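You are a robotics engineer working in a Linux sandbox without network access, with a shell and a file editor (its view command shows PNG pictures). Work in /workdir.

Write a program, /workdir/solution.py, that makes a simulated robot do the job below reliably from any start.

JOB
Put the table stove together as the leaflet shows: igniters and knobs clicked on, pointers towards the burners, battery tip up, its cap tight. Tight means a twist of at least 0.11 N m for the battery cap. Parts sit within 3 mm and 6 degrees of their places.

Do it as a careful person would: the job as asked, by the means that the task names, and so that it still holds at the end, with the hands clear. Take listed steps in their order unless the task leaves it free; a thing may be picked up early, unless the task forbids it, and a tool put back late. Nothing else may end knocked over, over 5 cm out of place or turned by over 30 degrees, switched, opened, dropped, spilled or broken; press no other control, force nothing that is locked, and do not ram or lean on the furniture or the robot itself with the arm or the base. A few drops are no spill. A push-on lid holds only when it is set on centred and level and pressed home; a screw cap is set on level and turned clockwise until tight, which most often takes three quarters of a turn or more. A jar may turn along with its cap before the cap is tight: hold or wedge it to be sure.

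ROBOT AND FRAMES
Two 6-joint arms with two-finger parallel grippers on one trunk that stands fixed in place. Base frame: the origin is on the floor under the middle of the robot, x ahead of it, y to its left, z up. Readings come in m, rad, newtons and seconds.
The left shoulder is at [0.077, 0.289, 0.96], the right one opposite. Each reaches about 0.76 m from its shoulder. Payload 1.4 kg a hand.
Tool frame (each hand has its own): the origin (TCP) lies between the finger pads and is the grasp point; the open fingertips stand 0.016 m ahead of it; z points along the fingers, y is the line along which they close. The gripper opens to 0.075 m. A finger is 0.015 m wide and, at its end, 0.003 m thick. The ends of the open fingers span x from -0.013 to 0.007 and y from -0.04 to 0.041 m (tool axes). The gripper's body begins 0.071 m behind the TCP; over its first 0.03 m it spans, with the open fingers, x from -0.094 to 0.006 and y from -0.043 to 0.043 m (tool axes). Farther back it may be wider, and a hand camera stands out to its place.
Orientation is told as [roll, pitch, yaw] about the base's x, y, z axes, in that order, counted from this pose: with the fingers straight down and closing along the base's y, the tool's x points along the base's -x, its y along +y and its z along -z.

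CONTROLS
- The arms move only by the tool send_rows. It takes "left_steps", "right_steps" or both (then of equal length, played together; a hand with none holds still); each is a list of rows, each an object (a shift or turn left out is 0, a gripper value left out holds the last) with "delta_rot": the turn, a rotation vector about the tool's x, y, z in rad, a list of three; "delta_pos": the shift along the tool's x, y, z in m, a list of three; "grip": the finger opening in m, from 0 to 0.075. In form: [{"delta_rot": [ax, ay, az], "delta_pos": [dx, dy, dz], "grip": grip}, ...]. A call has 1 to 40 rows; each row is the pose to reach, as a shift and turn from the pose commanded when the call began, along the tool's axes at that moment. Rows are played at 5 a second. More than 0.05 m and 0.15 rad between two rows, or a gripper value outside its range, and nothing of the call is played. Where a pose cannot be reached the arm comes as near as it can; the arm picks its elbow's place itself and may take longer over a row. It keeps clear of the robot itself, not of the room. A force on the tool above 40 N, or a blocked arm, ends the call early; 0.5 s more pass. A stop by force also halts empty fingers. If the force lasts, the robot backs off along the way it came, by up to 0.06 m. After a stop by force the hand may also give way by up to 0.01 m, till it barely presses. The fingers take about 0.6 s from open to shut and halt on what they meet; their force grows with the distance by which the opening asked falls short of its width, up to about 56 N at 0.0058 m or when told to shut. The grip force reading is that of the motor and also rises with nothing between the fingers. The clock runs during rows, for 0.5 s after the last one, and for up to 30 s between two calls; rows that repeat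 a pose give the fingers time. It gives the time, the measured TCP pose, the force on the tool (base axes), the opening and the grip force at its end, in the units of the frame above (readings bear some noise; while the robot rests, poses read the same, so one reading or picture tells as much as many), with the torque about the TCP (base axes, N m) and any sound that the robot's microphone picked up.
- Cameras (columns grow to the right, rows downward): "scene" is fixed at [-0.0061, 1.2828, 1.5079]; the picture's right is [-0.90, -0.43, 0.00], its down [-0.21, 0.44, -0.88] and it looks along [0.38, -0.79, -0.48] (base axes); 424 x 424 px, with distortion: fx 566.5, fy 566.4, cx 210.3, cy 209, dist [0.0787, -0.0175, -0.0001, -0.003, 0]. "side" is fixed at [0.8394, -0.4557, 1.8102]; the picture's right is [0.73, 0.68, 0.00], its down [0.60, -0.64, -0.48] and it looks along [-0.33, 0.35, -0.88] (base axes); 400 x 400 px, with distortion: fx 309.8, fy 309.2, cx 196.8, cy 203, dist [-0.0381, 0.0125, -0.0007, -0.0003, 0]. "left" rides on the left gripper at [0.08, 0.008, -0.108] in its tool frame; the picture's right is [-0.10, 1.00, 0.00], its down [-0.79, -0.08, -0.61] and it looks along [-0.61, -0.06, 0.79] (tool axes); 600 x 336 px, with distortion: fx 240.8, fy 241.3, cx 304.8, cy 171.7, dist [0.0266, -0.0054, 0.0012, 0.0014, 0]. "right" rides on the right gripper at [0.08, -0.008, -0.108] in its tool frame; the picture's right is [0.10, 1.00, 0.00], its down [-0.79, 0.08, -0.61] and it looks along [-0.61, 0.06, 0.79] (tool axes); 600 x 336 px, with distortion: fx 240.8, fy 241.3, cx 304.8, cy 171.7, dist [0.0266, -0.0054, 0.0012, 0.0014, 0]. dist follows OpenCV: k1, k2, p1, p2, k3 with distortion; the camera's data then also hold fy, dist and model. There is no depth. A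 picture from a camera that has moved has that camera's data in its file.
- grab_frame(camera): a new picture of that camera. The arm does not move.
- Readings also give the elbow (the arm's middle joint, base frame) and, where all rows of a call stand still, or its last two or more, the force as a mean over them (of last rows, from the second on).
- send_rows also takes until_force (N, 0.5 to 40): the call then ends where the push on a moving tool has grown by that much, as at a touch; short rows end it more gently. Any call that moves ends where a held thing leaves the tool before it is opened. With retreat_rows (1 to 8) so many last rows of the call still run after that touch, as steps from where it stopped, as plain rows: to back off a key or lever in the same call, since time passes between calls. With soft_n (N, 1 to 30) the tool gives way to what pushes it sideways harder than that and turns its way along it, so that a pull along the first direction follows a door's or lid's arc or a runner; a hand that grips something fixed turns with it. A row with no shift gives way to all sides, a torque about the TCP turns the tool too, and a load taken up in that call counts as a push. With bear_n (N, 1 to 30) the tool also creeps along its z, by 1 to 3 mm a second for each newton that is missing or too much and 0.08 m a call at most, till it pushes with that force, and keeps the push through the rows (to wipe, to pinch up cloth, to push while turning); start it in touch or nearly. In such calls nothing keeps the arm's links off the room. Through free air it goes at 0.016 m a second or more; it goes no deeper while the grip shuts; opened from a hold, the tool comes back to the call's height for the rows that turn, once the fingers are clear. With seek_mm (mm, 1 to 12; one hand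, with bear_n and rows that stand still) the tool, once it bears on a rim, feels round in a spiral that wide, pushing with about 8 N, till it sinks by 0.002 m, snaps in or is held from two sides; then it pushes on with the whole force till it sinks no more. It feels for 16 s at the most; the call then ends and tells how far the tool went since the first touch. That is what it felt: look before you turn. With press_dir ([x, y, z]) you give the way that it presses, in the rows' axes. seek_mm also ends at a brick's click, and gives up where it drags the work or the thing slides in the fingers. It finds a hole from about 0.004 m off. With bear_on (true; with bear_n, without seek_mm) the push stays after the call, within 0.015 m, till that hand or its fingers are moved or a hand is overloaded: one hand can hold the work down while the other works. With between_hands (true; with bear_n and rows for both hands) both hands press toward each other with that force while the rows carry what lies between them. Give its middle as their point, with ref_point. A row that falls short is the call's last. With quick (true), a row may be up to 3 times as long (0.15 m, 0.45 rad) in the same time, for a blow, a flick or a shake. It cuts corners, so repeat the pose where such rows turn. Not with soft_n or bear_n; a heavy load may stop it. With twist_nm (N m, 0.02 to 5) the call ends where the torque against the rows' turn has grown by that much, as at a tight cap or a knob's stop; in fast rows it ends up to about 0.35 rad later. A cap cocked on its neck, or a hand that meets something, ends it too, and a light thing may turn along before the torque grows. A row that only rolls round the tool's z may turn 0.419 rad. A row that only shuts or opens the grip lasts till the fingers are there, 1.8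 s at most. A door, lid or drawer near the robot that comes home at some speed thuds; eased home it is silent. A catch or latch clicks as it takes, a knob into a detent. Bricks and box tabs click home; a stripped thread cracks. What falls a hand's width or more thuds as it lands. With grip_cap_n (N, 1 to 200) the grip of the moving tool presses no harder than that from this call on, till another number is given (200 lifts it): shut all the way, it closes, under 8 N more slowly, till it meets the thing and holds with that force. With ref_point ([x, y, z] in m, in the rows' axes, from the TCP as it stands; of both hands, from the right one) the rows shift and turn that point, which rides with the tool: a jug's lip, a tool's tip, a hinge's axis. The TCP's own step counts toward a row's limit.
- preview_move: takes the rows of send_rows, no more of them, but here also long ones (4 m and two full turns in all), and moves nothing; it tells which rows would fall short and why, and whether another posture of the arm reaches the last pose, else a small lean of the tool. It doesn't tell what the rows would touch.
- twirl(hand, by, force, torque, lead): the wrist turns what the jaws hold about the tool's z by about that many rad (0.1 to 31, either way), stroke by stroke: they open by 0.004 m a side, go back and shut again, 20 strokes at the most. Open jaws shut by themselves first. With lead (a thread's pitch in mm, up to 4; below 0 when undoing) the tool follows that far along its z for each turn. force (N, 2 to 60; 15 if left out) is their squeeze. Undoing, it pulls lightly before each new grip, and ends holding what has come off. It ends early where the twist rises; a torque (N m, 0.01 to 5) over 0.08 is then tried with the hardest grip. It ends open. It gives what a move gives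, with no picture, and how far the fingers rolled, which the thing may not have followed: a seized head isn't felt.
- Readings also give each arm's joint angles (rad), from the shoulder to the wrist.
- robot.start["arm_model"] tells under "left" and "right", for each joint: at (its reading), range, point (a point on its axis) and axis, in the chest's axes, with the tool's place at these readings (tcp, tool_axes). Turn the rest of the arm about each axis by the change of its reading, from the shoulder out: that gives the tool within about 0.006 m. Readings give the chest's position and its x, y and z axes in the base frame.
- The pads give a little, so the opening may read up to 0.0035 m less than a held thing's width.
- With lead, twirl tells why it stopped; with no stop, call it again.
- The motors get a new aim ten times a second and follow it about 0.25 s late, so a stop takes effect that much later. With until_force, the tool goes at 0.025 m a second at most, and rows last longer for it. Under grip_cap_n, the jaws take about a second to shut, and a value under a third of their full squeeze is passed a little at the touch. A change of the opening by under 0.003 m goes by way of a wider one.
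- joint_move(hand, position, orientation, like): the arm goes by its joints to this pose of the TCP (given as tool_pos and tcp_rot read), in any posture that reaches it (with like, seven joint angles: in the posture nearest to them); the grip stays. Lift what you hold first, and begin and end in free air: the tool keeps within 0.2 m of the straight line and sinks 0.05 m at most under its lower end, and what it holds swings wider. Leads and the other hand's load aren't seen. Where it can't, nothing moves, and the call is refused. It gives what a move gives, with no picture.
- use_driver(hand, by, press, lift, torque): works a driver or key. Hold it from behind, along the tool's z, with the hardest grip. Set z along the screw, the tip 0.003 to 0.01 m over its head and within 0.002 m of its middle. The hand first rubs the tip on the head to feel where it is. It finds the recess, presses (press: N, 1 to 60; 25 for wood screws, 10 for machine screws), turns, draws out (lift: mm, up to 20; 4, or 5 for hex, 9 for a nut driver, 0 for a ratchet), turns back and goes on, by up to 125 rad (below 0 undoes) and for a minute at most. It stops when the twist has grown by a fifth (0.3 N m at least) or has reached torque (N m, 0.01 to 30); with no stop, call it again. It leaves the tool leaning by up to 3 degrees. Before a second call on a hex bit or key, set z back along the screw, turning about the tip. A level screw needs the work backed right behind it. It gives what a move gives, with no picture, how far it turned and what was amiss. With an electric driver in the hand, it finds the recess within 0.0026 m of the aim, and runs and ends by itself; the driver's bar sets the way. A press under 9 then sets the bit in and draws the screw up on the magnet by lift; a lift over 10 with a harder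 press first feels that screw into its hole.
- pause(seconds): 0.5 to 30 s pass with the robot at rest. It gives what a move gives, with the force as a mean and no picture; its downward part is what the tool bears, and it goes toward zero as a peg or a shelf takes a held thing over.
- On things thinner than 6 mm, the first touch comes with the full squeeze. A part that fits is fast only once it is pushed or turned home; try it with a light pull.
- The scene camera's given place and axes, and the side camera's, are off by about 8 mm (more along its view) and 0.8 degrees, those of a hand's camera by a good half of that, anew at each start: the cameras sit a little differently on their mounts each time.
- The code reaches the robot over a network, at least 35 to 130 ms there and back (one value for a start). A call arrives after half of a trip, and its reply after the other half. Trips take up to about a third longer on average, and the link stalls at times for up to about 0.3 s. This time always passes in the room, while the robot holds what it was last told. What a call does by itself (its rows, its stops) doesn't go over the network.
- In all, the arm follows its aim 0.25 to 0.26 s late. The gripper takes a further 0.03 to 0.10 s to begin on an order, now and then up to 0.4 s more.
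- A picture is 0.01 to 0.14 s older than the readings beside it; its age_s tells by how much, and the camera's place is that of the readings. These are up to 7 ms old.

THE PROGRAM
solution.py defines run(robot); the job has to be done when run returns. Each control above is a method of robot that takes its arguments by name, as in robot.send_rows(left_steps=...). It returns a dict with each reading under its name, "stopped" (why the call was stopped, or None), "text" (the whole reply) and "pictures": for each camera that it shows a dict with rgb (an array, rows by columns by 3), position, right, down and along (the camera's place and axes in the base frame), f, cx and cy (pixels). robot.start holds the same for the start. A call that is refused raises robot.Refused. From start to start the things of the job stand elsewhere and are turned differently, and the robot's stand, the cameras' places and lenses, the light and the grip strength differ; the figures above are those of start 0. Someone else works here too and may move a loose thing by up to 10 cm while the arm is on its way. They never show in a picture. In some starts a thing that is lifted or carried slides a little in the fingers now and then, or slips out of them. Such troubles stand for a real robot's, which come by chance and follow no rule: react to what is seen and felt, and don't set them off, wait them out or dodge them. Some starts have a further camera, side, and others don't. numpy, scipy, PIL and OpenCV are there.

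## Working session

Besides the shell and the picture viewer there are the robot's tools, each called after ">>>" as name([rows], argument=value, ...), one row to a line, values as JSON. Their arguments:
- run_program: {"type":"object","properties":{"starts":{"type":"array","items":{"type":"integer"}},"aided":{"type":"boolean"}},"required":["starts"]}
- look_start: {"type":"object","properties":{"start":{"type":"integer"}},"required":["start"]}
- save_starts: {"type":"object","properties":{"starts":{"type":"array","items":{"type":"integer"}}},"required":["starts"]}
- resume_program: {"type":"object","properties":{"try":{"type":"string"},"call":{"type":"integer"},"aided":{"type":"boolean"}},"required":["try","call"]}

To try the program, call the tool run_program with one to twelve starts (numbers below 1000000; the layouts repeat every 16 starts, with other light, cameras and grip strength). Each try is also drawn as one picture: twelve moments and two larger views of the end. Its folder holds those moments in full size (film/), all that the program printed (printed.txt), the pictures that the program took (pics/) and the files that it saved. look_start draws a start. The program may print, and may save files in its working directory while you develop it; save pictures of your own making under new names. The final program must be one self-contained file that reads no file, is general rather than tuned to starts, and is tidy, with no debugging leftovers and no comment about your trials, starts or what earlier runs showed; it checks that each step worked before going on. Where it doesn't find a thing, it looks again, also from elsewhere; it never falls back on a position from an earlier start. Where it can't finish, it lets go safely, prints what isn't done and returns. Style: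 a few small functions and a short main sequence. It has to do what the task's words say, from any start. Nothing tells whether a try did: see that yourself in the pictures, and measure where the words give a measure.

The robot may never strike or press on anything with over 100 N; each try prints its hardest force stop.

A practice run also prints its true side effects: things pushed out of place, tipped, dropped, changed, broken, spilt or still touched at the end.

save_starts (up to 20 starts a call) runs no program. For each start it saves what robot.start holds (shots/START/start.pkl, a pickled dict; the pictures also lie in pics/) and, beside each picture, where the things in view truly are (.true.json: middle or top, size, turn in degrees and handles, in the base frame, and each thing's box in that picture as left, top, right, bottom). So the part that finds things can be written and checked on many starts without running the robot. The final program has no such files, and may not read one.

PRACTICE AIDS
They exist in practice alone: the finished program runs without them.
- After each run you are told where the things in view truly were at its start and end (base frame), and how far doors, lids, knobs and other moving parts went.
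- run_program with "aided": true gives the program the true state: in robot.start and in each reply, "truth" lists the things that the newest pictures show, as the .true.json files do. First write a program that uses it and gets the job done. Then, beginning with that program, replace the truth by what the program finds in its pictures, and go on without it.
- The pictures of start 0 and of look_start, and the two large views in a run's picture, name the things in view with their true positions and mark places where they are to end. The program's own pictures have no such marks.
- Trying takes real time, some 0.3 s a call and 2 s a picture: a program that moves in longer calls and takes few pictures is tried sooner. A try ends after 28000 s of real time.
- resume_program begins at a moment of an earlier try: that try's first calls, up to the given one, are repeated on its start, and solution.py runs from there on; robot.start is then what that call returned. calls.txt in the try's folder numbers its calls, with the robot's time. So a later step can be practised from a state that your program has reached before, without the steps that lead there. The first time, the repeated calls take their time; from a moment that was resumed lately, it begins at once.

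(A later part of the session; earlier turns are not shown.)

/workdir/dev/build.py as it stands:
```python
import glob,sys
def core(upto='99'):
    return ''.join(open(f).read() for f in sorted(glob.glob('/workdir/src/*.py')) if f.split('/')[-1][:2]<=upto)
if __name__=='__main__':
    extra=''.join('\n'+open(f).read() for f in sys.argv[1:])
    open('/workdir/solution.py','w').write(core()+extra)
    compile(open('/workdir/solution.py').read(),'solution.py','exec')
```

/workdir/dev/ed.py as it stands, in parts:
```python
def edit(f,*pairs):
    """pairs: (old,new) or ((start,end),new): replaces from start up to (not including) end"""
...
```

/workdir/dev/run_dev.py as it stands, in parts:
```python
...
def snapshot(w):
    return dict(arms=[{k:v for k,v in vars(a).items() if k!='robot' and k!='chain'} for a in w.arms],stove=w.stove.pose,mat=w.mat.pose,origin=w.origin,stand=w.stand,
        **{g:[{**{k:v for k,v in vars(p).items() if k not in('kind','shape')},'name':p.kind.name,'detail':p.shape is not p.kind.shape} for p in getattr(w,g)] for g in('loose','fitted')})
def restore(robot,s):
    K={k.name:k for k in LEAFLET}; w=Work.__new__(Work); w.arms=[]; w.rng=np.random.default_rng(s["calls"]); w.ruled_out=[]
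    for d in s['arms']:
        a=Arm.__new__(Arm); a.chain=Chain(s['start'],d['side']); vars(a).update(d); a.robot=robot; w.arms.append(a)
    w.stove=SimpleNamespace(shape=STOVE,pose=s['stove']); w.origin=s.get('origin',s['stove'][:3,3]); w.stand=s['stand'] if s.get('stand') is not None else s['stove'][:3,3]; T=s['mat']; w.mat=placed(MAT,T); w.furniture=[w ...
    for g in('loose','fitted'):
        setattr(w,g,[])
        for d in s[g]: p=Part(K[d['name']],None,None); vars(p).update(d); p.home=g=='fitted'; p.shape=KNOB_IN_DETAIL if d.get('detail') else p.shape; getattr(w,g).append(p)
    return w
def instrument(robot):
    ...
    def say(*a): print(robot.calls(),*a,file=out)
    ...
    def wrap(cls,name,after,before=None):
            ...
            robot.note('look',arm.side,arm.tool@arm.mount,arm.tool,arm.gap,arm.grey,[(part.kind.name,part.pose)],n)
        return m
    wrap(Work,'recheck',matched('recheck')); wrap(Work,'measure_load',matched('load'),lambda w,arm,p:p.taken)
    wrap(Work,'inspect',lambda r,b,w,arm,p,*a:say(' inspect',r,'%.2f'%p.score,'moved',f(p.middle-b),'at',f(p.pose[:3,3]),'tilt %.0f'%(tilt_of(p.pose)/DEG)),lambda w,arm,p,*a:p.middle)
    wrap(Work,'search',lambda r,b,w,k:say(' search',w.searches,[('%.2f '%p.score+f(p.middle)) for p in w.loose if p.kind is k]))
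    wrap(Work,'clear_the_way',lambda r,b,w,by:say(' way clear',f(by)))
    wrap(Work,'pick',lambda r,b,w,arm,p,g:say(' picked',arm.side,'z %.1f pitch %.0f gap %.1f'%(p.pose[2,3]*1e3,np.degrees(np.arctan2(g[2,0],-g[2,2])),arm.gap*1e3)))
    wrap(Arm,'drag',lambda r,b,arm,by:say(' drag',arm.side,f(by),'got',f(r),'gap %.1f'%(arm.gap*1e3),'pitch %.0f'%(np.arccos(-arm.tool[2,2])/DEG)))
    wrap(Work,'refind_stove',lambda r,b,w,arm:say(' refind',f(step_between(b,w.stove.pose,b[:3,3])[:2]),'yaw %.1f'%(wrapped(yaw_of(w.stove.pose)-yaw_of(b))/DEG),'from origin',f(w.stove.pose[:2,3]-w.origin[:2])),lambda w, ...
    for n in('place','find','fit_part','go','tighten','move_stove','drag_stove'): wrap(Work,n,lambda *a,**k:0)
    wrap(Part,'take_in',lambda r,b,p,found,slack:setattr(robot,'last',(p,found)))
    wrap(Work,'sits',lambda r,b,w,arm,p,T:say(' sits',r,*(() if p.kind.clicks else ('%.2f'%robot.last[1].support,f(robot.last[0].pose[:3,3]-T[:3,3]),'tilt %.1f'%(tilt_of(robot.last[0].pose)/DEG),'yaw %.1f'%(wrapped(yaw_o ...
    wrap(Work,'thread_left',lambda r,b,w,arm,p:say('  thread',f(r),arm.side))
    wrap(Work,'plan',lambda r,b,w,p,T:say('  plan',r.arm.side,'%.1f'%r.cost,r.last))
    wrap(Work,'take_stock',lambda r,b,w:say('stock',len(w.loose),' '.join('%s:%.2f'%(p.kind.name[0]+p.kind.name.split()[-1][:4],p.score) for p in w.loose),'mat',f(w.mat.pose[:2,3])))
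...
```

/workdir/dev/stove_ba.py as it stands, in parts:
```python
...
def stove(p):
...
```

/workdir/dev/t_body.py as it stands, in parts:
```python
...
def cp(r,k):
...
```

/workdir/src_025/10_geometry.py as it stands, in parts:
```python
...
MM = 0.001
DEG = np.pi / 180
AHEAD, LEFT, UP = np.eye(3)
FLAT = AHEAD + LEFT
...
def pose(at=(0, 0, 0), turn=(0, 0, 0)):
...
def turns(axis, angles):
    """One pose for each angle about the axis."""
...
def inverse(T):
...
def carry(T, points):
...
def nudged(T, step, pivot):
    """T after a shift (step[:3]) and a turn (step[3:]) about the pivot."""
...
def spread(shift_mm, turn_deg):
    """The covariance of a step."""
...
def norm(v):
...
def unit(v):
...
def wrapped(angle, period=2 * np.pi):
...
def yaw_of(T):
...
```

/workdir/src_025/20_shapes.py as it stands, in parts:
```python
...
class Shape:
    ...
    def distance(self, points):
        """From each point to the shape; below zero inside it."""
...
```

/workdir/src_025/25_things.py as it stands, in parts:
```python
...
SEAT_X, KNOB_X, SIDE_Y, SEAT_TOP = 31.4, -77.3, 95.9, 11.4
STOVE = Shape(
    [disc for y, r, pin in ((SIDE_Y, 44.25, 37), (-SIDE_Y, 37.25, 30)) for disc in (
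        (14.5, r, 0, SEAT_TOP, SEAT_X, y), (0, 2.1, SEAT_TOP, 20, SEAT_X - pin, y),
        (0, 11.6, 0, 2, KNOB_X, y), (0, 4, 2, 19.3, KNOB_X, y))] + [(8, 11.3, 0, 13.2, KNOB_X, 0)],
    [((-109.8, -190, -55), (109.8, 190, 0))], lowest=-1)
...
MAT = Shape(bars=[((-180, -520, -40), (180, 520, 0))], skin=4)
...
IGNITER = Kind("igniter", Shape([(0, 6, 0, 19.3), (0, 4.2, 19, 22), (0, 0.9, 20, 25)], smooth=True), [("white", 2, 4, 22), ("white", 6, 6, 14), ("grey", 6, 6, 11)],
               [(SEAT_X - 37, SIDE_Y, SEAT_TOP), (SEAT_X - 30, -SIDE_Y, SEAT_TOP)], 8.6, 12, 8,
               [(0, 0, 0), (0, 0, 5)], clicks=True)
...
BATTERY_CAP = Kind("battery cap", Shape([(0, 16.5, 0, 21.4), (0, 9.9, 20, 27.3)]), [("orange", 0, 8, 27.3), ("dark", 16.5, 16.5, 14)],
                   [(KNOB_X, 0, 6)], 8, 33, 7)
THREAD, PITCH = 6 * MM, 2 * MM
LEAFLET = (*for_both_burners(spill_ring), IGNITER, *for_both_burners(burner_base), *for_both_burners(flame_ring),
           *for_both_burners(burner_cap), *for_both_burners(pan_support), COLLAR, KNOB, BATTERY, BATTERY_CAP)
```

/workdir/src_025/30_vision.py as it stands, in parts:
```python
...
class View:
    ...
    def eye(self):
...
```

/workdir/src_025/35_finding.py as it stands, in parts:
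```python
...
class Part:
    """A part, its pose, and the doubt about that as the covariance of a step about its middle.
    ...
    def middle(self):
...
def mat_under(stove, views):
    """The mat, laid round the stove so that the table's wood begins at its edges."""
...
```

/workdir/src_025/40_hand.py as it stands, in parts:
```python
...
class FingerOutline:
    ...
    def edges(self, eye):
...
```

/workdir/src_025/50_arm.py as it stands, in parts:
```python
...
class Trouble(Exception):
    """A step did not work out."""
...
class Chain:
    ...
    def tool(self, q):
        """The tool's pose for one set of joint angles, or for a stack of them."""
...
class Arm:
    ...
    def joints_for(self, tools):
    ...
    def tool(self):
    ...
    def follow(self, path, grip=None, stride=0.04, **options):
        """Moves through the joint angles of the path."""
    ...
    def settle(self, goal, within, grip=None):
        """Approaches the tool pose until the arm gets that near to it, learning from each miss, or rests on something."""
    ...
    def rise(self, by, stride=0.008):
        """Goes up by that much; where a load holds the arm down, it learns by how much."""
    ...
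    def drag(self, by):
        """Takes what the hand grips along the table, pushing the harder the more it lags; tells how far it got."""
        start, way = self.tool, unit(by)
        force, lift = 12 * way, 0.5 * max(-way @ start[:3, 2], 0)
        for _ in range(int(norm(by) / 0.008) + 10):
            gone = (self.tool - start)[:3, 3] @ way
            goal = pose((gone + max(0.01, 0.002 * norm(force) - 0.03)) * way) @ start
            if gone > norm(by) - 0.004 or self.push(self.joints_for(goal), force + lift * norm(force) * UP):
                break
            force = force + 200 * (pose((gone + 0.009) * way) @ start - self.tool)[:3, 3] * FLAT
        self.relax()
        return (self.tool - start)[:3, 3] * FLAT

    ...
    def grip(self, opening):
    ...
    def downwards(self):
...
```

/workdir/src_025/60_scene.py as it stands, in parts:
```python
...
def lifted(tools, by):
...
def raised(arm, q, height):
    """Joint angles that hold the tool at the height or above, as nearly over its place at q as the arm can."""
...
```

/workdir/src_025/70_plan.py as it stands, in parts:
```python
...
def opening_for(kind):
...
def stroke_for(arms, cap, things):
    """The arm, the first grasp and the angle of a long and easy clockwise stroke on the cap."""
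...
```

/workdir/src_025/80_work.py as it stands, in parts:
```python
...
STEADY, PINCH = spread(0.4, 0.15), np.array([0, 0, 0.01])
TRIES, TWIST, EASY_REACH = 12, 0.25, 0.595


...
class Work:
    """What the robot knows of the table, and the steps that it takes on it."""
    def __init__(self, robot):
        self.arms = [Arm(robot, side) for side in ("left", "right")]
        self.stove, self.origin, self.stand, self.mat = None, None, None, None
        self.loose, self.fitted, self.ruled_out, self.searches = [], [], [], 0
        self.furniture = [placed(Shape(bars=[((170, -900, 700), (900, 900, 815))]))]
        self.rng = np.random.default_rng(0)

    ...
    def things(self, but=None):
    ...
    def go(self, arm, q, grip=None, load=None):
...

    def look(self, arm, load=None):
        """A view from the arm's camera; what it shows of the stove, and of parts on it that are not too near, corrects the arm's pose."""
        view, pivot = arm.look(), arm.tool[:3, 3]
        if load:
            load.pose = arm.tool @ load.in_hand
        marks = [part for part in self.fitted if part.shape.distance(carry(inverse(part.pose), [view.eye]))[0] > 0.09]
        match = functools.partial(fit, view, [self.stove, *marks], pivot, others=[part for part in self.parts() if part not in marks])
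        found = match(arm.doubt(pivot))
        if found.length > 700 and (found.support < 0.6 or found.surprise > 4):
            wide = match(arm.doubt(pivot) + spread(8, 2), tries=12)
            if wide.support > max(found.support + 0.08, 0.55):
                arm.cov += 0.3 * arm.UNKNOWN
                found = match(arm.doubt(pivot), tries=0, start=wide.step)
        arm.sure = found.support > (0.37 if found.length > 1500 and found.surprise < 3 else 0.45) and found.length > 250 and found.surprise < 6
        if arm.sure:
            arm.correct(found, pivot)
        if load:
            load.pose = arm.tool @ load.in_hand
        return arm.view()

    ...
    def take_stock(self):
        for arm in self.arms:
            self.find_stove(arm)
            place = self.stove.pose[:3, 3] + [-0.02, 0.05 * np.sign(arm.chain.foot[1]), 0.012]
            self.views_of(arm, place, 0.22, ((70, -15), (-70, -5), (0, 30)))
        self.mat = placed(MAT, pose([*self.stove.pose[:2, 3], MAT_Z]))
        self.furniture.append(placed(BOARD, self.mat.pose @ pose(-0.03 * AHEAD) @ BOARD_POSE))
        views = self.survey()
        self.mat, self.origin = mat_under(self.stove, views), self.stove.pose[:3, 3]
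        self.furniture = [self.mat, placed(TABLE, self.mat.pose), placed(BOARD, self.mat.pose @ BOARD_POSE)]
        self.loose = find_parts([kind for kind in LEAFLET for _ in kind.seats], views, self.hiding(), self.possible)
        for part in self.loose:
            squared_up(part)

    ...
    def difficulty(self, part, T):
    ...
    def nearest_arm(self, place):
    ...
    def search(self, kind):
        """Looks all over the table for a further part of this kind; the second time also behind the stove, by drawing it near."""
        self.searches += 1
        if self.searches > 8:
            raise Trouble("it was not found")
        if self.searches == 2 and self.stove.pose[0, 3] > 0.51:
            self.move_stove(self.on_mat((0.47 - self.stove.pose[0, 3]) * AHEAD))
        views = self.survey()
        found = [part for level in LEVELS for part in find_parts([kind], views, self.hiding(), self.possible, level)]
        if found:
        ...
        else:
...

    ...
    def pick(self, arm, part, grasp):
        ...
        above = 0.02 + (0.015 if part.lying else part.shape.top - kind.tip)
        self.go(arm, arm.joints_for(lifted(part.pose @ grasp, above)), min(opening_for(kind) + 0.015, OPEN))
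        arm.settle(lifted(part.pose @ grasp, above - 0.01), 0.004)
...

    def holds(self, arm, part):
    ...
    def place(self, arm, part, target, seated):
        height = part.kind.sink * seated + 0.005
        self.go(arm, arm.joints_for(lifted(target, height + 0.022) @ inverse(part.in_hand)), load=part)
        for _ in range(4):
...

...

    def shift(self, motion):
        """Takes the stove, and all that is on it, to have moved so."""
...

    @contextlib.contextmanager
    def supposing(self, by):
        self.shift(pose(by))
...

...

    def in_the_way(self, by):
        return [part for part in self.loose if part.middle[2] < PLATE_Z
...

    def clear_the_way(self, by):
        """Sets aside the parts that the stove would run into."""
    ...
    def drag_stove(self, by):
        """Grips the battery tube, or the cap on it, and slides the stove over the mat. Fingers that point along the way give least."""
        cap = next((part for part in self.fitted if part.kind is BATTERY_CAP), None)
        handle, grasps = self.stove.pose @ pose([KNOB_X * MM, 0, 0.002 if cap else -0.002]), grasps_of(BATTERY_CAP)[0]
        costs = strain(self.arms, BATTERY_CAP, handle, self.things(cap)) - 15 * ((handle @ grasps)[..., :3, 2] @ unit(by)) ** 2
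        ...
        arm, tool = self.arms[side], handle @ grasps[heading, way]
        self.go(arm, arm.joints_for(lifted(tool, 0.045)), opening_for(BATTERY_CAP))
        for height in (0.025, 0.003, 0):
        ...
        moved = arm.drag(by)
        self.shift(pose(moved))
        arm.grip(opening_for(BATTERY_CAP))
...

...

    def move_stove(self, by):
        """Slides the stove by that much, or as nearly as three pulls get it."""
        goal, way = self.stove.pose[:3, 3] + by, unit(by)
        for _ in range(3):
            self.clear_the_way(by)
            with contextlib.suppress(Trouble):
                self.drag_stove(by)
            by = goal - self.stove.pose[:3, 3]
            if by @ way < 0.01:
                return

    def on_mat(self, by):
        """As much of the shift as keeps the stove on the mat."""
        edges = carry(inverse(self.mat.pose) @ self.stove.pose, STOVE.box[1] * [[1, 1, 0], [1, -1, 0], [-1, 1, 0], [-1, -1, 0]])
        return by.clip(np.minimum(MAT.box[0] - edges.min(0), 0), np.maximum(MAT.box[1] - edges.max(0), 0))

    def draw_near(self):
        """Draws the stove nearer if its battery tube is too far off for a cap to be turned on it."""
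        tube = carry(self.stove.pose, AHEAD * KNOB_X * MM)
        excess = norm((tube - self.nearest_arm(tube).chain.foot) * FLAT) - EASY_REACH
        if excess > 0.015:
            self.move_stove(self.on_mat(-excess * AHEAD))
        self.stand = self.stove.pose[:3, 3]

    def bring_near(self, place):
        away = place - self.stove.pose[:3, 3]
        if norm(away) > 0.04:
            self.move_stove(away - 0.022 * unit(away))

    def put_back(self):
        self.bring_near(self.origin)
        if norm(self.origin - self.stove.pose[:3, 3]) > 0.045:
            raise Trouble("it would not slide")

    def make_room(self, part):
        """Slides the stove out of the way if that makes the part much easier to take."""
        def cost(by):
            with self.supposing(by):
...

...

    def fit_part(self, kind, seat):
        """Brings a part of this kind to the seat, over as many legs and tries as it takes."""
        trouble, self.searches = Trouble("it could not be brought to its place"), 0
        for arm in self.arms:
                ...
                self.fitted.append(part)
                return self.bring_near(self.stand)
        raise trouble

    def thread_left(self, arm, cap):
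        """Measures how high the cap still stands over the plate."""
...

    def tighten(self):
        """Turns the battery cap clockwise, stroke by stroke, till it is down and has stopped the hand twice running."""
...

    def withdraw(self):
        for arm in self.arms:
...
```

```bash
cd /workdir && cp -r src src_025b 2>/dev/null; cat > /tmp/e1.py <<'EOF'
import sys; sys.path.insert(0,'dev')
from ed import edit
edit('src/50_arm.py',
('''        """Takes what the hand grips along the table, pushing the harder the more it lags; tells how far it got."""
        start, way = self.tool, unit(by)
        force, lift = 12 * way, 0.5 * max(-way @ start[:3, 2], 0)
''','''        """Takes what the hand grips along the table, easing its weight and pushing the harder the more it lags; tells how far it got."""
        start, way = self.tool, unit(by)
        force = 12 * way
'''),
('force + lift * norm(force) * UP','force + 0.43 * norm(force) * UP'))
edit('src/80_work.py',
('self.stove, self.origin, self.stand, self.mat = None, None, None, None','self.stove, self.origin, self.mat = None, None, None'),
('''    def look(self, arm, load=None):''','''    def hover(self, arm, tool, height, grip=None, load=None):
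        self.go(arm, raised(arm, arm.joints_for(tool), tool[2, 3] + height), grip, load)

    def look(self, arm, load=None):'''),
('mat_under(self.stove, views), self.stove.pose[:3, 3]','mat_under(self.stove, views), self.stove.pose'),
('self.go(arm, arm.joints_for(lifted(part.pose @ grasp, above)), min(','self.hover(arm, part.pose @ grasp, above, min('),
('self.go(arm, arm.joints_for(lifted(target, height + 0.022) @ inverse(part.in_hand)), load=part)','self.hover(arm, lifted(target, height) @ inverse(part.in_hand), 0.022, load=part)'),
(('    @contextlib.contextmanager\n','    def in_the_way'),'''    def slide(self, by):
        """How the stove moves when its battery tube is dragged by that much: it also turns, as the tube is off its middle."""
        tube = tube_of(self.stove.pose)
        return nudged(np.eye(4), np.r_[by, SWING * np.cross(tube - self.stove.pose[:3, 3], by)], tube)

    @contextlib.contextmanager
    def supposing(self, by):
        motion = self.slide(by)
        self.shift(motion)
        try:
            yield
        finally:
            self.shift(inverse(motion))

    def room_left(self, by, part, T):
        """How far the stove, slid by that much, would keep from the part at the pose T."""
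        return min(STOVE.distance(carry(inverse(self.slide(share * by) @ self.stove.pose) @ T, part.shape.points)).min() for share in (0.5, 1))

'''),
('self.stove.pose @ pose([KNOB_X * MM, 0, 0.002 if cap else -0.002])','pose(tube_of(self.stove.pose) + UP * (0.002 if cap else -0.002))'),
('self.go(arm, arm.joints_for(lifted(tool, 0.045)), opening_for(BATTERY_CAP))','self.hover(arm, tool, 0.045, opening_for(BATTERY_CAP))'),
('self.shift(pose(moved))','self.shift(self.slide(moved))'),
(('    def move_stove','    def make_room'),'''    def move_stove(self, by):
        """Slides the stove's battery tube by that much, or as nearly as three pulls get it."""
        goal, way = tube_of(self.stove.pose) + by, unit(by)
        for _ in range(3):
            self.clear_the_way(by)
            with contextlib.suppress(Trouble):
                self.drag_stove(by)
            by = self.on_mat(goal - tube_of(self.stove.pose))
            if by @ way < 0.01:
                return

    def on_mat(self, by):
        """The shift, changed so that the stove's corners keep off the mat's long edges."""
        corners = STOVE.box[1] * [[1, 1, 0], [1, -1, 0], [-1, 1, 0], [-1, -1, 0]]
        x = carry(inverse(self.mat.pose) @ self.slide(by) @ self.stove.pose, corners)[:, 0]
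        return by + AHEAD * (max(MAT.box[0, 0] - x.min(), 0) + min(MAT.box[1, 0] - x.max(), 0))

    def draw_near(self):
        """Draws the stove nearer if its battery tube is too far off for a cap to be turned on it."""
        tube = tube_of(self.stove.pose)
        excess = norm((tube - self.nearest_arm(tube).chain.foot) * FLAT) - EASY_REACH
        if excess > 0.015:
            self.move_stove(self.on_mat(-excess * AHEAD))

    def bring_near(self, T):
        """Slides the stove back if it is far from the pose T."""
        if norm((T - self.stove.pose)[:3, 3]) > 0.04:
            away = tube_of(T) - tube_of(self.stove.pose)
            self.move_stove(away - 0.022 * unit(away))

    def put_back(self):
        if self.origin is not None:
            self.bring_near(self.origin)
            if norm((self.origin - self.stove.pose)[:3, 3]) > 0.045:
                raise Trouble("it would not slide")

'''),
('trouble, self.searches = Trouble("it could not be brought to its place"), 0','trouble, stand, self.searches = Trouble("it could not be brought to its place"), self.stove.pose, 0'),
('return self.bring_near(self.stand)','return self.bring_near(stand)'),
(('    def tighten','    def withdraw'),'''    def screw_down(self, arm, cap, grasp, angle):
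        """Turns the cap clockwise, stroke by stroke; tells whether it is down and has stopped the hand twice running."""
        opening, stops = opening_for(cap.kind), 0
        self.hover(arm, cap.pose @ grasp, 0.04, opening)
        self.look(arm)
        arm.settle(lifted(cap.pose @ grasp, 0.024), 0.002)
        for _ in range(int(2 * THREAD / PITCH * 2 * np.pi / angle)):
            nearly = self.thread_left(arm, cap) < 0.0017
            tools = cap.pose @ turns(UP, -np.linspace(0, angle, int(angle / (0.06 if nearly else 0.125)) + 2)) @ grasp
            arm.settle(tools[0], 0.001)
            if norm((arm.tool - tools[0])[:3, 3]) > 0.007:
                return False
            arm.grip(0)
            stopped = arm.follow(arm.joints_for(tools[1:]), bear_n=4, press_dir=arm.downwards(), twist_nm=TWIST)
            held = self.holds(arm, cap)
            arm.grip(opening)
            stops = stops + 1 if held and nearly and "torque" in str(stopped) else 0
            if stops == 2:
                return True
            back = arm.joints_for(tools[::-1])
            arm.follow(back[np.argmin(norm(back - arm.q)):][::-2][::-1])
        return False

    def tighten(self):
        cap, tight = self.fitted[-1], False
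        for _ in range(4):
            arm, grasp, angle = stroke_for(self.arms, cap, self.things(cap))
            arm.failed.append(cap.pose @ grasp)
            arm.droop = np.zeros(6)
            with contextlib.suppress(Trouble):
                tight = self.screw_down(arm, cap, grasp, angle)
            arm.rise(0.04)
            if tight:
                return
        raise Trouble("it did not get tight")

'''),
('TRIES, TWIST, EASY_REACH = 12, 0.25, 0.595\n','''TRIES, TWIST, EASY_REACH, SWING = 12, 0.25, 0.595, 31


def tube_of(stove_pose):
    return carry(stove_pose, AHEAD * KNOB_X * MM)
'''))
open('src/90_main.py','w').write('''def attempt(robot, name, step):
    try:
        step()
    except (Trouble, robot.Refused) as trouble:
        print(f"Could not {name}: {trouble}.")
        return False
    return True


def run(robot):
    work = Work(robot)
    steps = [("find the stove and its parts", work.take_stock), ("bring the stove within reach", work.draw_near),
             *((f"fit the {kind.name}", functools.partial(work.fit_part, kind, seat)) for kind in LEAFLET for seat in kind.seats),
             ("tighten the battery cap", work.tighten)]
    while steps and attempt(robot, *steps[0]):
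        del steps[0]
    if steps:
        print("Not done:", ", ".join(name for name, _ in steps))
    attempt(robot, "put the stove back", work.put_back)
    attempt(robot, "take the hands clear", work.withdraw)
''')
EOF
cat dev/ed.py; python /tmp/e1.py; grep -n "stand\b\|origin" dev/*.py | cut -c1-140; grep -h "torque grew" runs/02[2-5]*/trace.txt | wc -l;  grep -h "twist_nm" runs/02[0-5]*/trace.txt | grep stopped | grep -v "torque grew" | cut -c1-200
```

```text
def edit(f,*pairs):
    """pairs: (old,new) or ((start,end),new): replaces from start up to (not including) end"""
    f='/workdir/'+f; s=open(f).read()
    for a,b in pairs:
        if isinstance(a,tuple):
            assert s.count(a[0])==1,(f,a,s.count(a[0])); i=s.index(a[0]); j=s.index(a[1],i+1) if a[1] else len(s); s=s[:i]+b+s[j:]
        else:
            assert s.count(a)==1,(f,a,s.count(a)); s=s.replace(a,b)
    open(f,'w').write(s)
dev/_core.py:670:    """The ways in which a part of this kind may stand, lean over the mat's edge or lie, with its paint at the place."""
dev/_core.py:1093:    """Tool poses at the origin whose fingers lean by the pitch from straight down towards the heading."""
dev/_core.py:1357:        self.stove, self.origin, self.stand, self.mat = None, None, None, None
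dev/_core.py:1464:        self.mat, self.origin = mat_under(self.stove, views), self.stove.pose[:3, 3]
dev/_core.py:1662:    def set_aside(self, arm, part, origin):
dev/_core.py:1665:            self.place(arm, part, origin if rest is None else rest, False)
dev/_core.py:1671:        arm, origin = leg.arm, part.pose
dev/_core.py:1673:        arm.failed.append(origin @ leg.grasp)
dev/_core.py:1680:                self.set_aside(arm, part, origin)
dev/_core.py:1781:        self.stand = self.stove.pose[:3, 3]
dev/_core.py:1789:        self.bring_near(self.origin)
dev/_core.py:1790:        if norm(self.origin - self.stove.pose[:3, 3]) > 0.045:
dev/_core.py:1828:                return self.bring_near(self.stand)
dev/plan_test.py:33:            p.pose=S; w.loose.remove(p); w.fitted.append(p); out.append(txt); w.bring_near(w.stand)
dev/run_dev.py:3:    return dict(arms=[{k:v for k,v in vars(a).items() if k!='robot' and k!='chain'} for a in w.arms],stove=w.stove.pose,mat
dev/run_dev.py:9:    w.stove=SimpleNamespace(shape=STOVE,pose=s['stove']); w.origin=s.get('origin',s['stove'][:3,3]); w.stand=s['stand'] if 
dev/run_dev.py:51:    wrap(Work,'refind_stove',lambda r,b,w,arm:say(' refind',f(step_between(b,w.stove.pose,b[:3,3])[:2]),'yaw %.1f'%(wrappe
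dev/t_dry.py:35:        except Trouble as e: print('  drag',(by*1e3).round(),e,(w.stove.pose[:2,3]-w.origin[:2]).round(3))
dev/t_dry.py:43:        print('  calls',f.n,'stove',(w.stove.pose[:2,3]-w.origin[:2]).round(3),flush=True)
27
```

```bash
cd /workdir && grep -n -A3 "^def unit" src/10_geometry.py; cat > /tmp/e2.py <<'EOF'
import sys; sys.path.insert(0,'dev')
from ed import edit
edit('src/80_work.py',('''        for _ in range(3):
            self.clear_the_way(by)
            with contextlib.suppress(Trouble):
                self.drag_stove(by)
            by = self.on_mat(goal - tube_of(self.stove.pose))
            if by @ way < 0.01:
                return
''','''        for _ in range(3):
            by = self.on_mat(goal - tube_of(self.stove.pose))
            if by @ way < 0.01:
                return
            self.clear_the_way(by)
            with contextlib.suppress(Trouble):
                self.drag_stove(by)
'''),
('self.move_stove(self.on_mat((0.47 - self.stove.pose[0, 3]) * AHEAD))','self.move_stove((0.47 - self.stove.pose[0, 3]) * AHEAD)'),
('self.move_stove(self.on_mat(-excess * AHEAD))','self.move_stove(-excess * AHEAD)'))
edit('dev/run_dev.py',("origin=w.origin,stand=w.stand,","origin=w.origin,"),
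("w.stand=s['stand'] if s.get('stand') is not None else s['stove'][:3,3]; ","w.origin=w.origin if w.origin.ndim==2 else pose(w.origin-s['stove'][:3,3])@s['stove']; "),
("f(w.stove.pose[:2,3]-w.origin[:2])","f(w.stove.pose[:2,3]-w.origin[:2,3]),'%.1f'%(wrapped(yaw_of(w.stove.pose)-yaw_of(w.origin))/DEG)"),
("    for n in('place','find'","    wrap(Work,'screw_down',lambda r,b,w,arm,c,g,an:say(' screwed',r,arm.side,'%.0f'%(an/DEG)))\n    for n in('place','find'"))
import re
s=open('dev/t_dry.py').read().replace('w.origin[:2]','w.origin[:2,3]'); open('dev/t_dry.py','w').write(s)
EOF
python /tmp/e2.py; cat dev/plan_test.py | cut -c1-220
```

```text
83:def unit(v):
84-    return v / np.maximum(norm(v), 1e-12)[..., None]
85-
86-
from t_cov import *
from t_find import check
BY={int(r[-4:])%16:r for r in RUNS if r[:3] in('014','016')}
def stocked(L):
    r=BY[L]; w,D=fake_work(r); f=f'/workdir/dev/cache/st_{r}.pkl'; w.loose=[]
    if not os.path.exists(f):
        P=find_parts([k for k in LEAFLET for _ in k.seats],D.views,w.hiding(),w.possible); check(D,P,L)
        for p in P: squared_up(p)
        pickle.dump([(p.kind.name,p.pose,p.cov,p.score) for p in P],open(f,'wb'))
    for n,T,c,s in pickle.load(open(f,'rb')): w.loose.append(Part(KK[n],T,c)); w.loose[-1].score=s
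    return w,D
def dry(w,L):
    out=[]; t0=time.time()
    def carry_over(p,leg): out.append('[%s aside %s %.0f %s]'%(p.kind.name,leg.arm.side,leg.cost,(leg.target[:2,3]*1e3).round())); p.pose=leg.target
    def drag(by):
        w.carry=0
        class Stop(Exception): pass
        def go(arm,q,*a): T=arm.tool_at(q); out.append('[drag %s %.0f,%.0f pitch %.0f head %.0f]'%(arm.side,by[0]*1e3,by[1]*1e3,np.arccos(-T[2,2])/DEG,np.arctan2(-T[0,1],T[1,1])/DEG)); raise Stop
        w.go=go
        try: Work.drag_stove(w,by)
        except Stop: w.shift(pose(by))
    w.carry_over=carry_over; w.inspect=lambda *a:True; w.refind_stove=lambda a:0; w.drag_stove=drag; w.draw_near()
    for k in LEAFLET:
        for seat in k.seats:
            c=[p for p in w.loose if p.kind is k]; S=w.stove.pose@seat; txt=''
            if not c: w.fitted.append(Part(k,S,spread(1,1))); out.append('none'); continue
            p=min(c,key=lambda p:norm(p.middle-S[:3,3]))
            try:
                for _ in range(4):
                    c0=(strain(w.arms,k,p.pose,w.things(p))+grasps_of(k)[1]).min(); txt+='(%.0f)'%c0*int(c0>14); w.make_room(p); leg=w.plan(p,seat); S=w.stove.pose@seat; p.pose=leg.target; txt+='%s%.0f'%(leg.arm.side[0].
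                    if leg.last or leg.cost==np.inf: break
            except Trouble: txt+='XX'
            p.pose=S; w.loose.remove(p); w.fitted.append(p); out.append(txt); w.bring_near(w.stand)
    try: a,g,ang=stroke_for(w.arms,p,w.things(p)); out.append('%s%.0f'%(a.side[0],ang/DEG))
    except Trouble: out.append('xx')
    w.put_back()
    print('L%d'%L,'%.0fs'%(time.time()-t0),*out,flush=True)
if __name__=='__main__':
    for L in map(int,sys.argv[1:]): dry(stocked(L)[0],L)
```

```bash
cd /workdir/dev && python - <<'EOF'
s=open('plan_test.py').read()
s=s.replace("except Stop: w.shift(pose(by))","except Stop: w.shift(w.slide(by))").replace("S=w.stove.pose@seat; txt=''","S=w.stove.pose@seat; txt=''; stand=w.stove.pose").replace("w.bring_near(w.stand)","w.bring_near(stand)").replace("w.drag_stove=drag; w.draw_near()","w.drag_stove=drag; w.origin=w.stove.pose; w.draw_near()")
open('plan_test.py','w').write(s)
EOF
cat > t_l5b.py <<'EOF'
from t_body import *
w=cp('025_start1141',3); w.shift(nudged(np.eye(4),np.r_[-.0835,-.0025,0,0,0,.9*DEG],w.stove.pose[:3,3]))
print('mat-stove',(carry(inverse(w.mat.pose),w.stove.pose[:3,3])*1e3).round(), w.origin[:3,3], w.mat.pose[:3,3])
ig=Part(IGNITER,pose([.717,-.1009,.7503]),spread(1,1)); w.loose=[ig]
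for y in (0,35,50,70,90,110,130,150,-70,-150):
  row=[]
  for x in (0,30,60,83):
    b=w.on_mat(np.array([x,y,0])*MM)
    with w.supposing(b): row.append('%4.0f,%4.0f: %5.1f'%(b[0]*1e3,b[1]*1e3,w.difficulty(ig,ig.pose)))
  print(*row,sep=' | ')
EOF
python t_l5b.py
```

```text
mat-stove [-69.  -6.  55.] [ 0.57 -0.04  0.81] [ 0.56 -0.04  0.75]
   1,   0:   inf |   30,   0:   inf |   60,   0:   inf |   83,   0:   inf
  14,  35:   inf |   30,  35:   inf |   60,  35:   inf |   83,  35:   inf
  21,  50:   inf |   30,  50:   inf |   60,  50:   inf |   83,  50:   inf
  30,  70:   4.7 |   30,  70:   4.7 |   60,  70:   inf |   83,  70:   inf
  39,  90:   4.3 |   39,  90:   4.3 |   60,  90:   5.7 |   83,  90:  16.8
  48, 110:   4.3 |   48, 110:   4.3 |   60, 110:   4.3 |   83, 110:   7.0
  56, 130:   4.3 |   57, 130:   4.3 |   60, 130:   4.3 |   83, 130:   3.3
  65, 150:   2.4 |   65, 150:   2.4 |   65, 150:   2.4 |   83, 150:   2.4
  31, -70:   inf |   31, -70:   inf |   60, -70:   inf |   83, -70:   inf
  63,-150:   inf |   63,-150:   inf |   63,-150:   inf |   81,-150:   inf
```

```bash
cd /workdir && echo '{"most":1500,"cap":420}' > dev/cfg.json && python dev/build.py dev/logw.py dev/run_dev.py && cd dev && timeout 550 python t_dry.py '025_start1147:18:w.thread_left=lambda *a:0.001; f.width=.032; w.tighten()' '025_start1147:18:w.put_back()' '025_start1140:16:w.fit_part(*S[16])' '025_start1139:2:w.fit_part(*S[2])' 2>&1 | tail -30
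```

```text
Traceback (most recent call last):
  File "/workdir/dev/t_dry.py", line 40, in <module>
    run,k,what=spec.split(':'); w,f=faked(run,int(k)); S=[(kind,seat) for kind in LEAFLET for seat in kind.seats]; print(spec)
    ^^^^^^^^^^
ValueError: too many values to unpack (expected 3)
```

```bash
cd /workdir/dev && sed -i "s/spec.split(':')/spec.split(':',2)/" t_dry.py && timeout 550 python t_dry.py '025_start1147:18:w.thread_left=lambda *a:0.001; f.width=.032; r0=f.reply; s0=f.send_rows; f.send_rows=lambda **k:{**s0(**k),"stopped":"torque grew" if "twist_nm" in k else None}; w.tighten()' '025_start1147:18:w.put_back()' '025_start1140:16:w.fit_part(*S[16])' '025_start1139:2:w.fit_part(*S[2])' 2>&1 | tail -30
```

```text
025_start1147:18:w.thread_left=lambda *a:0.001; f.width=.032; r0=f.reply; s0=f.send_rows; f.send_rows=lambda **k:{**s0(**k),"stopped":"torque grew" if "twist_nm" in k else None}; w.tighten()
  calls 17 stove [-0.08  0.  ]
025_start1147:18:w.put_back()
  drag [60. -2.  0.] the stove was not found again [-0.01 -0.  ]
  calls 20 stove [-0.01 -0.  ]
025_start1140:16:w.fit_part(*S[16])
  calls 37 stove [0. 0.]
025_start1139:2:w.fit_part(*S[2])
  drag [-35.   0.   0.] the stove was not found again [-0.04  0.  ]
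  drag [23. -2.  0.] the stove was not found again [-0.01 -0.01]
  calls 77 stove [-0.01 -0.01]
```

```bash
cd /workdir && cp -r src src_026
```

```text
(no output)
```

>>> run_program(starts=[1157,1163,1156,1162,1153,1164,1152])

```text
start 1157: the program ran to its end; ended at 4423 s after 1900 calls; force stops 1, the hardest at 40 N; side effects: none; picture: runs/026_start1157/film.png
truly, at the start (base frame, m): table stove body middle [0.574, -0.02, 0.788], turned -90.0 degrees; large spill ring middle [0.645, 0.3, 0.756], turned 94.0 degrees; large burner base middle [0.358, 0.105, 0.755], turned -54.0 degrees; large flame ring middle [0.511, 0.293, 0.756], turned -23.0 degrees; large burner cap middle [0.417, 0.444, 0.757], turned -110.0 degrees; large pan support middle [0.632, 0.491, 0.778], turned 48.0 degrees; knob collar middle [0.388, 0.355, 0.754], turned 146.0 degrees; small spill ring middle [0.653, -0.31, 0.756], turned -90.0 degrees; small burner base middle [0.512, -0.379, 0.761], turned 102.0 degrees; small flame ring middle [0.375, -0.373, 0.756], turned -110.0 degrees; small burner cap middle [0.445, -0.502, 0.757], turned 19.0 degrees; small pan support middle [0.638, -0.465, 0.778], turned -90.0 degrees; knob collar middle [0.366, -0.192, 0.752], turned -48.0 degrees; battery middle [0.365, -0.085, 0.765], turned -58.0 degrees; igniter middle [0.358, 0.294, 0.746], turned -89.0 degrees; control knob middle [0.476, 0.219, 0.761], turned -16.0 degrees
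truly, at the end (base frame, m): table stove body middle [0.51, 0.039, 0.788], turned -93.0 degrees; large spill ring middle [0.535, 0.133, 0.811], turned 62.0 degrees; large burner base middle [0.666, 0.215, 0.761], turned 141.0 degrees; large flame ring middle [0.659, 0.187, 0.77], turned 49.0 degrees; large burner cap middle [0.443, 0.489, 0.757], turned -112.0 degrees; large pan support middle [0.659, 0.532, 0.778], turned 47.0 degrees; knob collar middle [0.412, 0.401, 0.754], turned 145.0 degrees; small spill ring middle [0.526, -0.057, 0.811], turned -74.0 degrees; small burner base middle [0.535, 0.022, 0.816], turned 63.0 degrees; small flame ring middle [0.53, -0.001, 0.827], turned -172.0 degrees; small burner cap middle [0.451, -0.457, 0.757], turned 17.0 degrees; small pan support middle [0.645, -0.424, 0.778], turned -91.0 degrees; knob collar middle [0.428, -0.264, 0.754], turned -166.0 degrees; battery middle [0.473, 0.391, 0.775], turned -104.0 degrees; igniter middle [0.444, 0.114, 0.811], turned -110.0 degrees; control knob middle [0.501, 0.436, 0.761], turned -89.0 degrees

start 1163: the program crashed; ended at 26 s after 15 calls; force stops 0; side effects: none; picture: runs/026_start1163/film.png
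truly, at the start (base frame, m): table stove body middle [0.624, -0.074, 0.788], turned 86.0 degrees; large spill ring middle [0.703, 0.22, 0.756], turned -90.0 degrees; large burner base middle [0.578, 0.18, 0.761], turned -90.0 degrees; large flame ring middle [0.556, 0.3, 0.756], turned 134.0 degrees; large burner cap middle [0.525, 0.437, 0.757], turned 65.0 degrees; large pan support middle [0.701, 0.396, 0.778], turned -81.0 degrees; knob collar middle [0.417, 0.251, 0.752], turned 20.0 degrees; small spill ring middle [0.682, -0.41, 0.756], turned -118.0 degrees; small burner base middle [0.557, -0.378, 0.761], turned -85.0 degrees; small flame ring middle [0.532, -0.596, 0.754], turned 168.0 degrees; small burner cap middle [0.411, -0.506, 0.752], turned 103.0 degrees; small pan support middle [0.71, -0.581, 0.778], turned 98.0 degrees; knob collar middle [0.408, -0.388, 0.75], turned -12.0 degrees; battery middle [0.407, -0.276, 0.765], turned 30.0 degrees; igniter middle [0.47, 0.325, 0.762], turned -162.0 degrees; control knob middle [0.505, 0.157, 0.761], turned 167.0 degrees
truly, at the end (base frame, m): table stove body middle [0.624, -0.074, 0.788], turned 86.0 degrees; large spill ring middle [0.703, 0.22, 0.756], turned -90.0 degrees; large burner base middle [0.578, 0.18, 0.761], turned -90.0 degrees; large flame ring middle [0.556, 0.3, 0.756], turned 134.0 degrees; large burner cap middle [0.525, 0.437, 0.757], turned 65.0 degrees; large pan support middle [0.701, 0.396, 0.778], turned -81.0 degrees; knob collar middle [0.417, 0.251, 0.752], turned 20.0 degrees; small spill ring middle [0.682, -0.41, 0.756], turned -118.0 degrees; small burner base middle [0.557, -0.378, 0.761], turned -85.0 degrees; small flame ring middle [0.532, -0.596, 0.754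], turned 168.0 degrees; small burner cap middle [0.411, -0.506, 0.752], turned 103.0 degrees; small pan support middle [0.71, -0.581, 0.778], turned 98.0 degrees; knob collar middle [0.408, -0.388, 0.75], turned -12.0 degrees; battery middle [0.407, -0.276, 0.765], turned 30.0 degrees; igniter middle [0.47, 0.325, 0.762], turned -162.0 degrees; control knob middle [0.505, 0.157, 0.761], turned 167.0 degrees
Traceback (most recent call last):
  File "solution.py", line 1994, in run
    else: w=Work(robot); w.take_stock(); start=robot.start; first=0
                         ~~~~~~~~~~~~^^
  File "solution.py", line 1953, in h
    try: r=g(*a,**kw)
           ~^^^^^^^^^
  File "solution.py", line 1465, in take_stock
    self.find_stove(arm)
    ~~~~~~~~~~~~~~~^^^^^
  File "solution.py", line 1455, in find_stove
    raise Trouble("the stove was not found")
<run_path>.Trouble: the stove was not found

start 1156: the program ran to its end; ended at 2983 s after 1206 calls; force stops 1, the hardest at 40 N; side effects: none; picture: runs/026_start1156/film.png
truly, at the start (base frame, m): table stove body middle [0.524, -0.07, 0.788], turned -90.0 degrees; large spill ring middle [0.603, 0.22, 0.756], turned -90.0 degrees; large burner base middle [0.466, 0.384, 0.761], turned 95.0 degrees; large flame ring middle [0.473, 0.275, 0.756], turned -90.0 degrees; large burner cap middle [0.351, 0.364, 0.757], turned 59.0 degrees; large pan support middle [0.588, 0.375, 0.778], turned -90.0 degrees; knob collar middle [0.315, 0.114, 0.752], turned -79.0 degrees; small spill ring middle [0.701, -0.382, 0.754], turned -86.0 degrees; small burner base middle [0.368, -0.239, 0.761], turned 8.0 degrees; small flame ring middle [0.357, -0.156, 0.756], turned 125.0 degrees;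 small burner cap middle [0.436, -0.563, 0.757], turned -143.0 degrees; small pan support middle [0.564, -0.579, 0.778], turned 78.0 degrees; knob collar middle [0.408, -0.363, 0.754], turned 20.0 degrees; battery middle [0.703, -0.244, 0.765], turned 34.0 degrees; igniter middle [0.406, 0.178, 0.762], turned 162.0 degrees; control knob middle [0.328, 0.177, 0.761], turned 120.0 degrees
truly, at the end (base frame, m): table stove body middle [0.498, -0.069, 0.788], turned -88.0 degrees; large spill ring middle [0.515, 0.027, 0.811], turned -120.0 degrees; large burner base middle [0.515, 0.026, 0.819], turned 94.0 degrees; large flame ring middle [0.515, 0.026, 0.832], turned -165.0 degrees; large burner cap middle [0.515, 0.025, 0.839], turned 88.0 degrees; large pan support middle [0.515, 0.026, 0.833], turned -179.0 degrees; knob collar middle [0.407, 0.023, 0.809], turned 150.0 degrees; small spill ring middle [0.523, -0.163, 0.811], turned -87.0 degrees; small burner base middle [0.522, -0.163, 0.819], turned 12.0 degrees; small flame ring middle [0.522, -0.163, 0.832], turned 146.0 degrees; small burner cap middle [0.523, -0.162, 0.839], turned 115.0 degrees; small pan support middle [0.524, -0.162, 0.833], turned -176.0 degrees; knob collar middle [0.414, -0.167, 0.809], turned 82.0 degrees; battery middle [0.411, -0.072, 0.797], turned 7.0 degrees; igniter middle [0.492, -0.164, 0.83], turned 150.0 degrees; control knob middle [0.407, 0.023, 0.825], turned -77.0 degrees

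start 1162: the program ran to its end; ended at 2504 s after 1038 calls; force stops 0; side effects: none; picture: runs/026_start1162/film.png
truly, at the start (base frame, m): table stove body middle [0.424, -0.12, 0.788], turned -90.0 degrees; large spill ring middle [0.503, 0.17, 0.756], turned -90.0 degrees; large burner base middle [0.378, 0.13, 0.761], turned -90.0 degrees; large flame ring middle [0.373, 0.225, 0.756], turned -90.0 degrees; large burner cap middle [0.242, 0.344, 0.757], turned -132.0 degrees; large pan support middle [0.467, 0.394, 0.778], turned -78.0 degrees; knob collar middle [0.231, 0.256, 0.754], turned -50.0 degrees; small spill ring middle [0.503, -0.41, 0.756], turned -90.0 degrees; small burner base middle [0.309, -0.508, 0.761], turned -96.0 degrees; small flame ring middle [0.363, -0.361, 0.756], turned 91.0 degrees; small burner cap middle [0.33, -0.653, 0.752], turned -16.0 degrees; small pan support middle [0.491, -0.615, 0.778], turned 68.0 degrees; knob collar middle [0.234, -0.482, 0.754], turned 28.0 degrees; battery middle [0.193, -0.131, 0.765], turned -71.0 degrees; igniter middle [0.321, 0.124, 0.762], turned 175.0 degrees; control knob middle [0.209, 0.19, 0.756], turned 83.0 degrees
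truly, at the end (base frame, m): table stove body middle [0.451, -0.118, 0.788], turned -92.0 degrees; large spill ring middle [0.475, -0.024, 0.811], turned -121.0 degrees; large burner base middle [0.476, -0.023, 0.819], turned -134.0 degrees; large flame ring middle [0.477, -0.024, 0.832], turned -165.0 degrees; large burner cap middle [0.477, -0.024, 0.839], turned 64.0 degrees; large pan support middle [0.474, -0.025, 0.833], turned 167.0 degrees; knob collar middle [0.368, -0.02, 0.809], turned -123.0 degrees; small spill ring middle [0.469, -0.213, 0.811], turned -57.0 degrees; small burner base middle [0.469, -0.213, 0.819], turned -93.0 degrees; small flame ring middle [0.47, -0.213, 0.832], turned -177.0 degrees; small burner cap middle [0.47, -0.213, 0.839], turned 130.0 degrees; small pan support middle [0.469, -0.213, 0.833], turned 178.0 degrees; knob collar middle [0.361, -0.21, 0.809], turned 105.0 degrees; igniter middle [0.438, -0.022, 0.83], turned 145.0 degrees; control knob middle [0.361, -0.21, 0.825], turned -92.0 degrees; igniter middle [0.439, -0.212, 0.83], turned 60.0 degrees

start 1153: the program ran to its end; ended at 2173 s after 941 calls; force stops 0; side effects: none; picture: runs/026_start1153/film.png
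truly, at the start (base frame, m): table stove body middle [0.624, 0.08, 0.788], turned -90.0 degrees; large spill ring middle [0.703, 0.37, 0.756], turned -90.0 degrees; large burner base middle [0.409, 0.322, 0.755], turned -50.0 degrees; large flame ring middle [0.573, 0.425, 0.756], turned -90.0 degrees; large burner cap middle [0.494, 0.532, 0.757], turned 35.0 degrees; large pan support middle [0.671, 0.586, 0.778], turned 11.0 degrees; knob collar middle [0.508, 0.415, 0.754], turned -94.0 degrees; small spill ring middle [0.753, -0.241, 0.756], turned 148.0 degrees; small burner base middle [0.542, -0.356, 0.761], turned -150.0 degrees; small flame ring middle [0.413, -0.096, 0.753], turned -119.0 degrees; small burner cap middle [0.461, -0.407, 0.757], turned -101.0 degrees; small pan support middle [0.694, -0.43, 0.778], turned -35.0 degrees; knob collar middle [0.581, -0.276, 0.754], turned 170.0 degrees; battery middle [0.399, 0.142, 0.765], turned 28.0 degrees; igniter middle [0.409, 0.012, 0.752], turned 147.0 degrees; control knob middle [0.444, 0.131, 0.761], turned 33.0 degrees
truly, at the end (base frame, m): table stove body middle [0.626, 0.08, 0.788], turned -90.0 degrees; large spill ring middle [0.647, 0.175, 0.811], turned -121.0 degrees; large burner base middle [0.647, 0.175, 0.819], turned -45.0 degrees; large flame ring middle [0.647, 0.175, 0.832], turned -74.0 degrees; large burner cap middle [0.648, 0.175, 0.839], turned 49.0 degrees; large pan support middle [0.648, 0.175, 0.833], turned -90.0 degrees; knob collar middle [0.539, 0.175, 0.809], turned -95.0 degrees; small spill ring middle [0.648, -0.015, 0.811], turned 180.0 degrees; small burner base middle [0.647, -0.015, 0.819], turned -106.0 degrees; small flame ring middle [0.647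, -0.015, 0.832], turned -92.0 degrees; small burner cap middle [0.647, -0.015, 0.839], turned -12.0 degrees; small pan support middle [0.649, -0.015, 0.833], turned 0.0 degrees; knob collar middle [0.539, -0.015, 0.809], turned -101.0 degrees; igniter middle [0.61, 0.175, 0.83], turned 132.0 degrees; control knob middle [0.539, 0.175, 0.825], turned -88.0 degrees; igniter middle [0.617, -0.015, 0.83], turned -86.0 degrees

start 1164: the program ran to its end; ended at 2525 s after 1099 calls; force stops 7, the hardest at 44 N; side effects: none; picture: runs/026_start1164/film.png
truly, at the start (base frame, m): table stove body middle [0.491, -0.115, 0.788], turned -98.0 degrees; large spill ring middle [0.646, 0.191, 0.755], turned -97.0 degrees; large burner base middle [0.289, 0.053, 0.761], turned 112.0 degrees; large flame ring middle [0.328, 0.289, 0.756], turned 76.0 degrees; large burner cap middle [0.398, 0.377, 0.757], turned -154.0 degrees; large pan support middle [0.532, 0.363, 0.778], turned 0.0 degrees; knob collar middle [0.317, 0.199, 0.754], turned -36.0 degrees; small spill ring middle [0.553, -0.41, 0.756], turned -90.0 degrees; small burner base middle [0.335, -0.62, 0.761], turned -86.0 degrees; small flame ring middle [0.408, -0.643, 0.755], turned 161.0 degrees; small burner cap middle [0.362, -0.539, 0.757], turned -107.0 degrees; small pan support middle [0.522, -0.583, 0.778], turned 1.0 degrees; knob collar middle [0.268, -0.515, 0.753], turned 108.0 degrees; battery middle [0.345, -0.373, 0.775], turned -11.0 degrees; igniter middle [0.495, 0.186, 0.762], turned 35.0 degrees; control knob middle [0.403, 0.303, 0.761], turned -21.0 degrees
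truly, at the end (base frame, m): table stove body middle [0.523, -0.14, 0.788], turned -91.0 degrees; large spill ring middle [0.548, -0.045, 0.811], turned -69.0 degrees; large burner base middle [0.546, -0.046, 0.819], turned 80.0 degrees; large flame ring middle [0.547, -0.046, 0.832], turned -16.0 degrees; large burner cap middle [0.547, -0.046, 0.839], turned 99.0 degrees; large pan support middle [0.549, -0.045, 0.833], turned -92.0 degrees; knob collar middle [0.439, -0.043, 0.809], turned -112.0 degrees; small spill ring middle [0.541, -0.236, 0.811], turned -65.0 degrees; small burner base middle [0.541, -0.236, 0.819], turned -12.0 degrees; small flame ring middle [0.541, -0.236, 0.832], turned -156.0 degrees; small burner cap middle [0.541, -0.236, 0.839], turned 131.0 degrees; small pan support middle [0.541, -0.236, 0.833], turned 88.0 degrees; knob collar middle [0.433, -0.233, 0.809], turned -117.0 degrees; battery middle [0.436, -0.139, 0.797], turned 3.0 degrees; igniter middle [0.509, -0.045, 0.83], turned 1.0 degrees; control knob middle [0.438, -0.043, 0.825], turned -92.0 degrees

start 1152: the program ran to its end; ended at 2017 s after 863 calls; force stops 1, the hardest at 40 N; side effects: none; picture: runs/026_start1152/film.png
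truly, at the start (base frame, m): table stove body middle [0.574, 0.03, 0.788], turned -90.0 degrees; large spill ring middle [0.699, 0.329, 0.756], turned -10.0 degrees; large burner base middle [0.528, 0.28, 0.761], turned -90.0 degrees; large flame ring middle [0.479, 0.417, 0.756], turned 6.0 degrees; large burner cap middle [0.443, 0.561, 0.754], turned -104.0 degrees; large pan support middle [0.619, 0.548, 0.778], turned -85.0 degrees; knob collar middle [0.402, 0.45, 0.754], turned 43.0 degrees; small spill ring middle [0.653, -0.26, 0.756], turned -90.0 degrees; small burner base middle [0.382, -0.301, 0.761], turned 6.0 degrees; small flame ring middle [0.355, -0.173, 0.751], turned -103.0 degrees; small burner cap middle [0.387, -0.394, 0.757], turned 25.0 degrees; small pan support middle [0.629, -0.445, 0.778], turned 81.0 degrees; knob collar middle [0.492, -0.448, 0.754], turned 52.0 degrees; battery middle [0.341, 0.007, 0.747], turned -91.0 degrees; igniter middle [0.415, -0.136, 0.762], turned -139.0 degrees; control knob middle [0.36, 0.31, 0.757], turned 80.0 degrees
truly, at the end (base frame, m): table stove body middle [0.575, 0.03, 0.788], turned -90.0 degrees; large spill ring middle [0.597, 0.125, 0.811], turned -55.0 degrees; large burner base middle [0.597, 0.125, 0.819], turned -74.0 degrees; large flame ring middle [0.597, 0.125, 0.832], turned 40.0 degrees; large burner cap middle [0.598, 0.125, 0.839], turned 155.0 degrees; large pan support middle [0.597, 0.125, 0.833], turned 180.0 degrees; knob collar middle [0.488, 0.126, 0.809], turned -47.0 degrees; small spill ring middle [0.597, -0.064, 0.811], turned -62.0 degrees; small burner base middle [0.596, -0.064, 0.819], turned -24.0 degrees; small flame ring middle [0.597, -0.064,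 0.832], turned -71.0 degrees; small burner cap middle [0.597, -0.064, 0.839], turned 115.0 degrees; small pan support middle [0.598, -0.064, 0.833], turned -180.0 degrees; knob collar middle [0.489, -0.064, 0.809], turned 141.0 degrees; battery middle [0.488, 0.03, 0.797], turned 80.0 degrees; igniter middle [0.559, 0.125, 0.83], turned -110.0 degrees; control knob middle [0.488, 0.125, 0.825], turned -94.0 degrees
```

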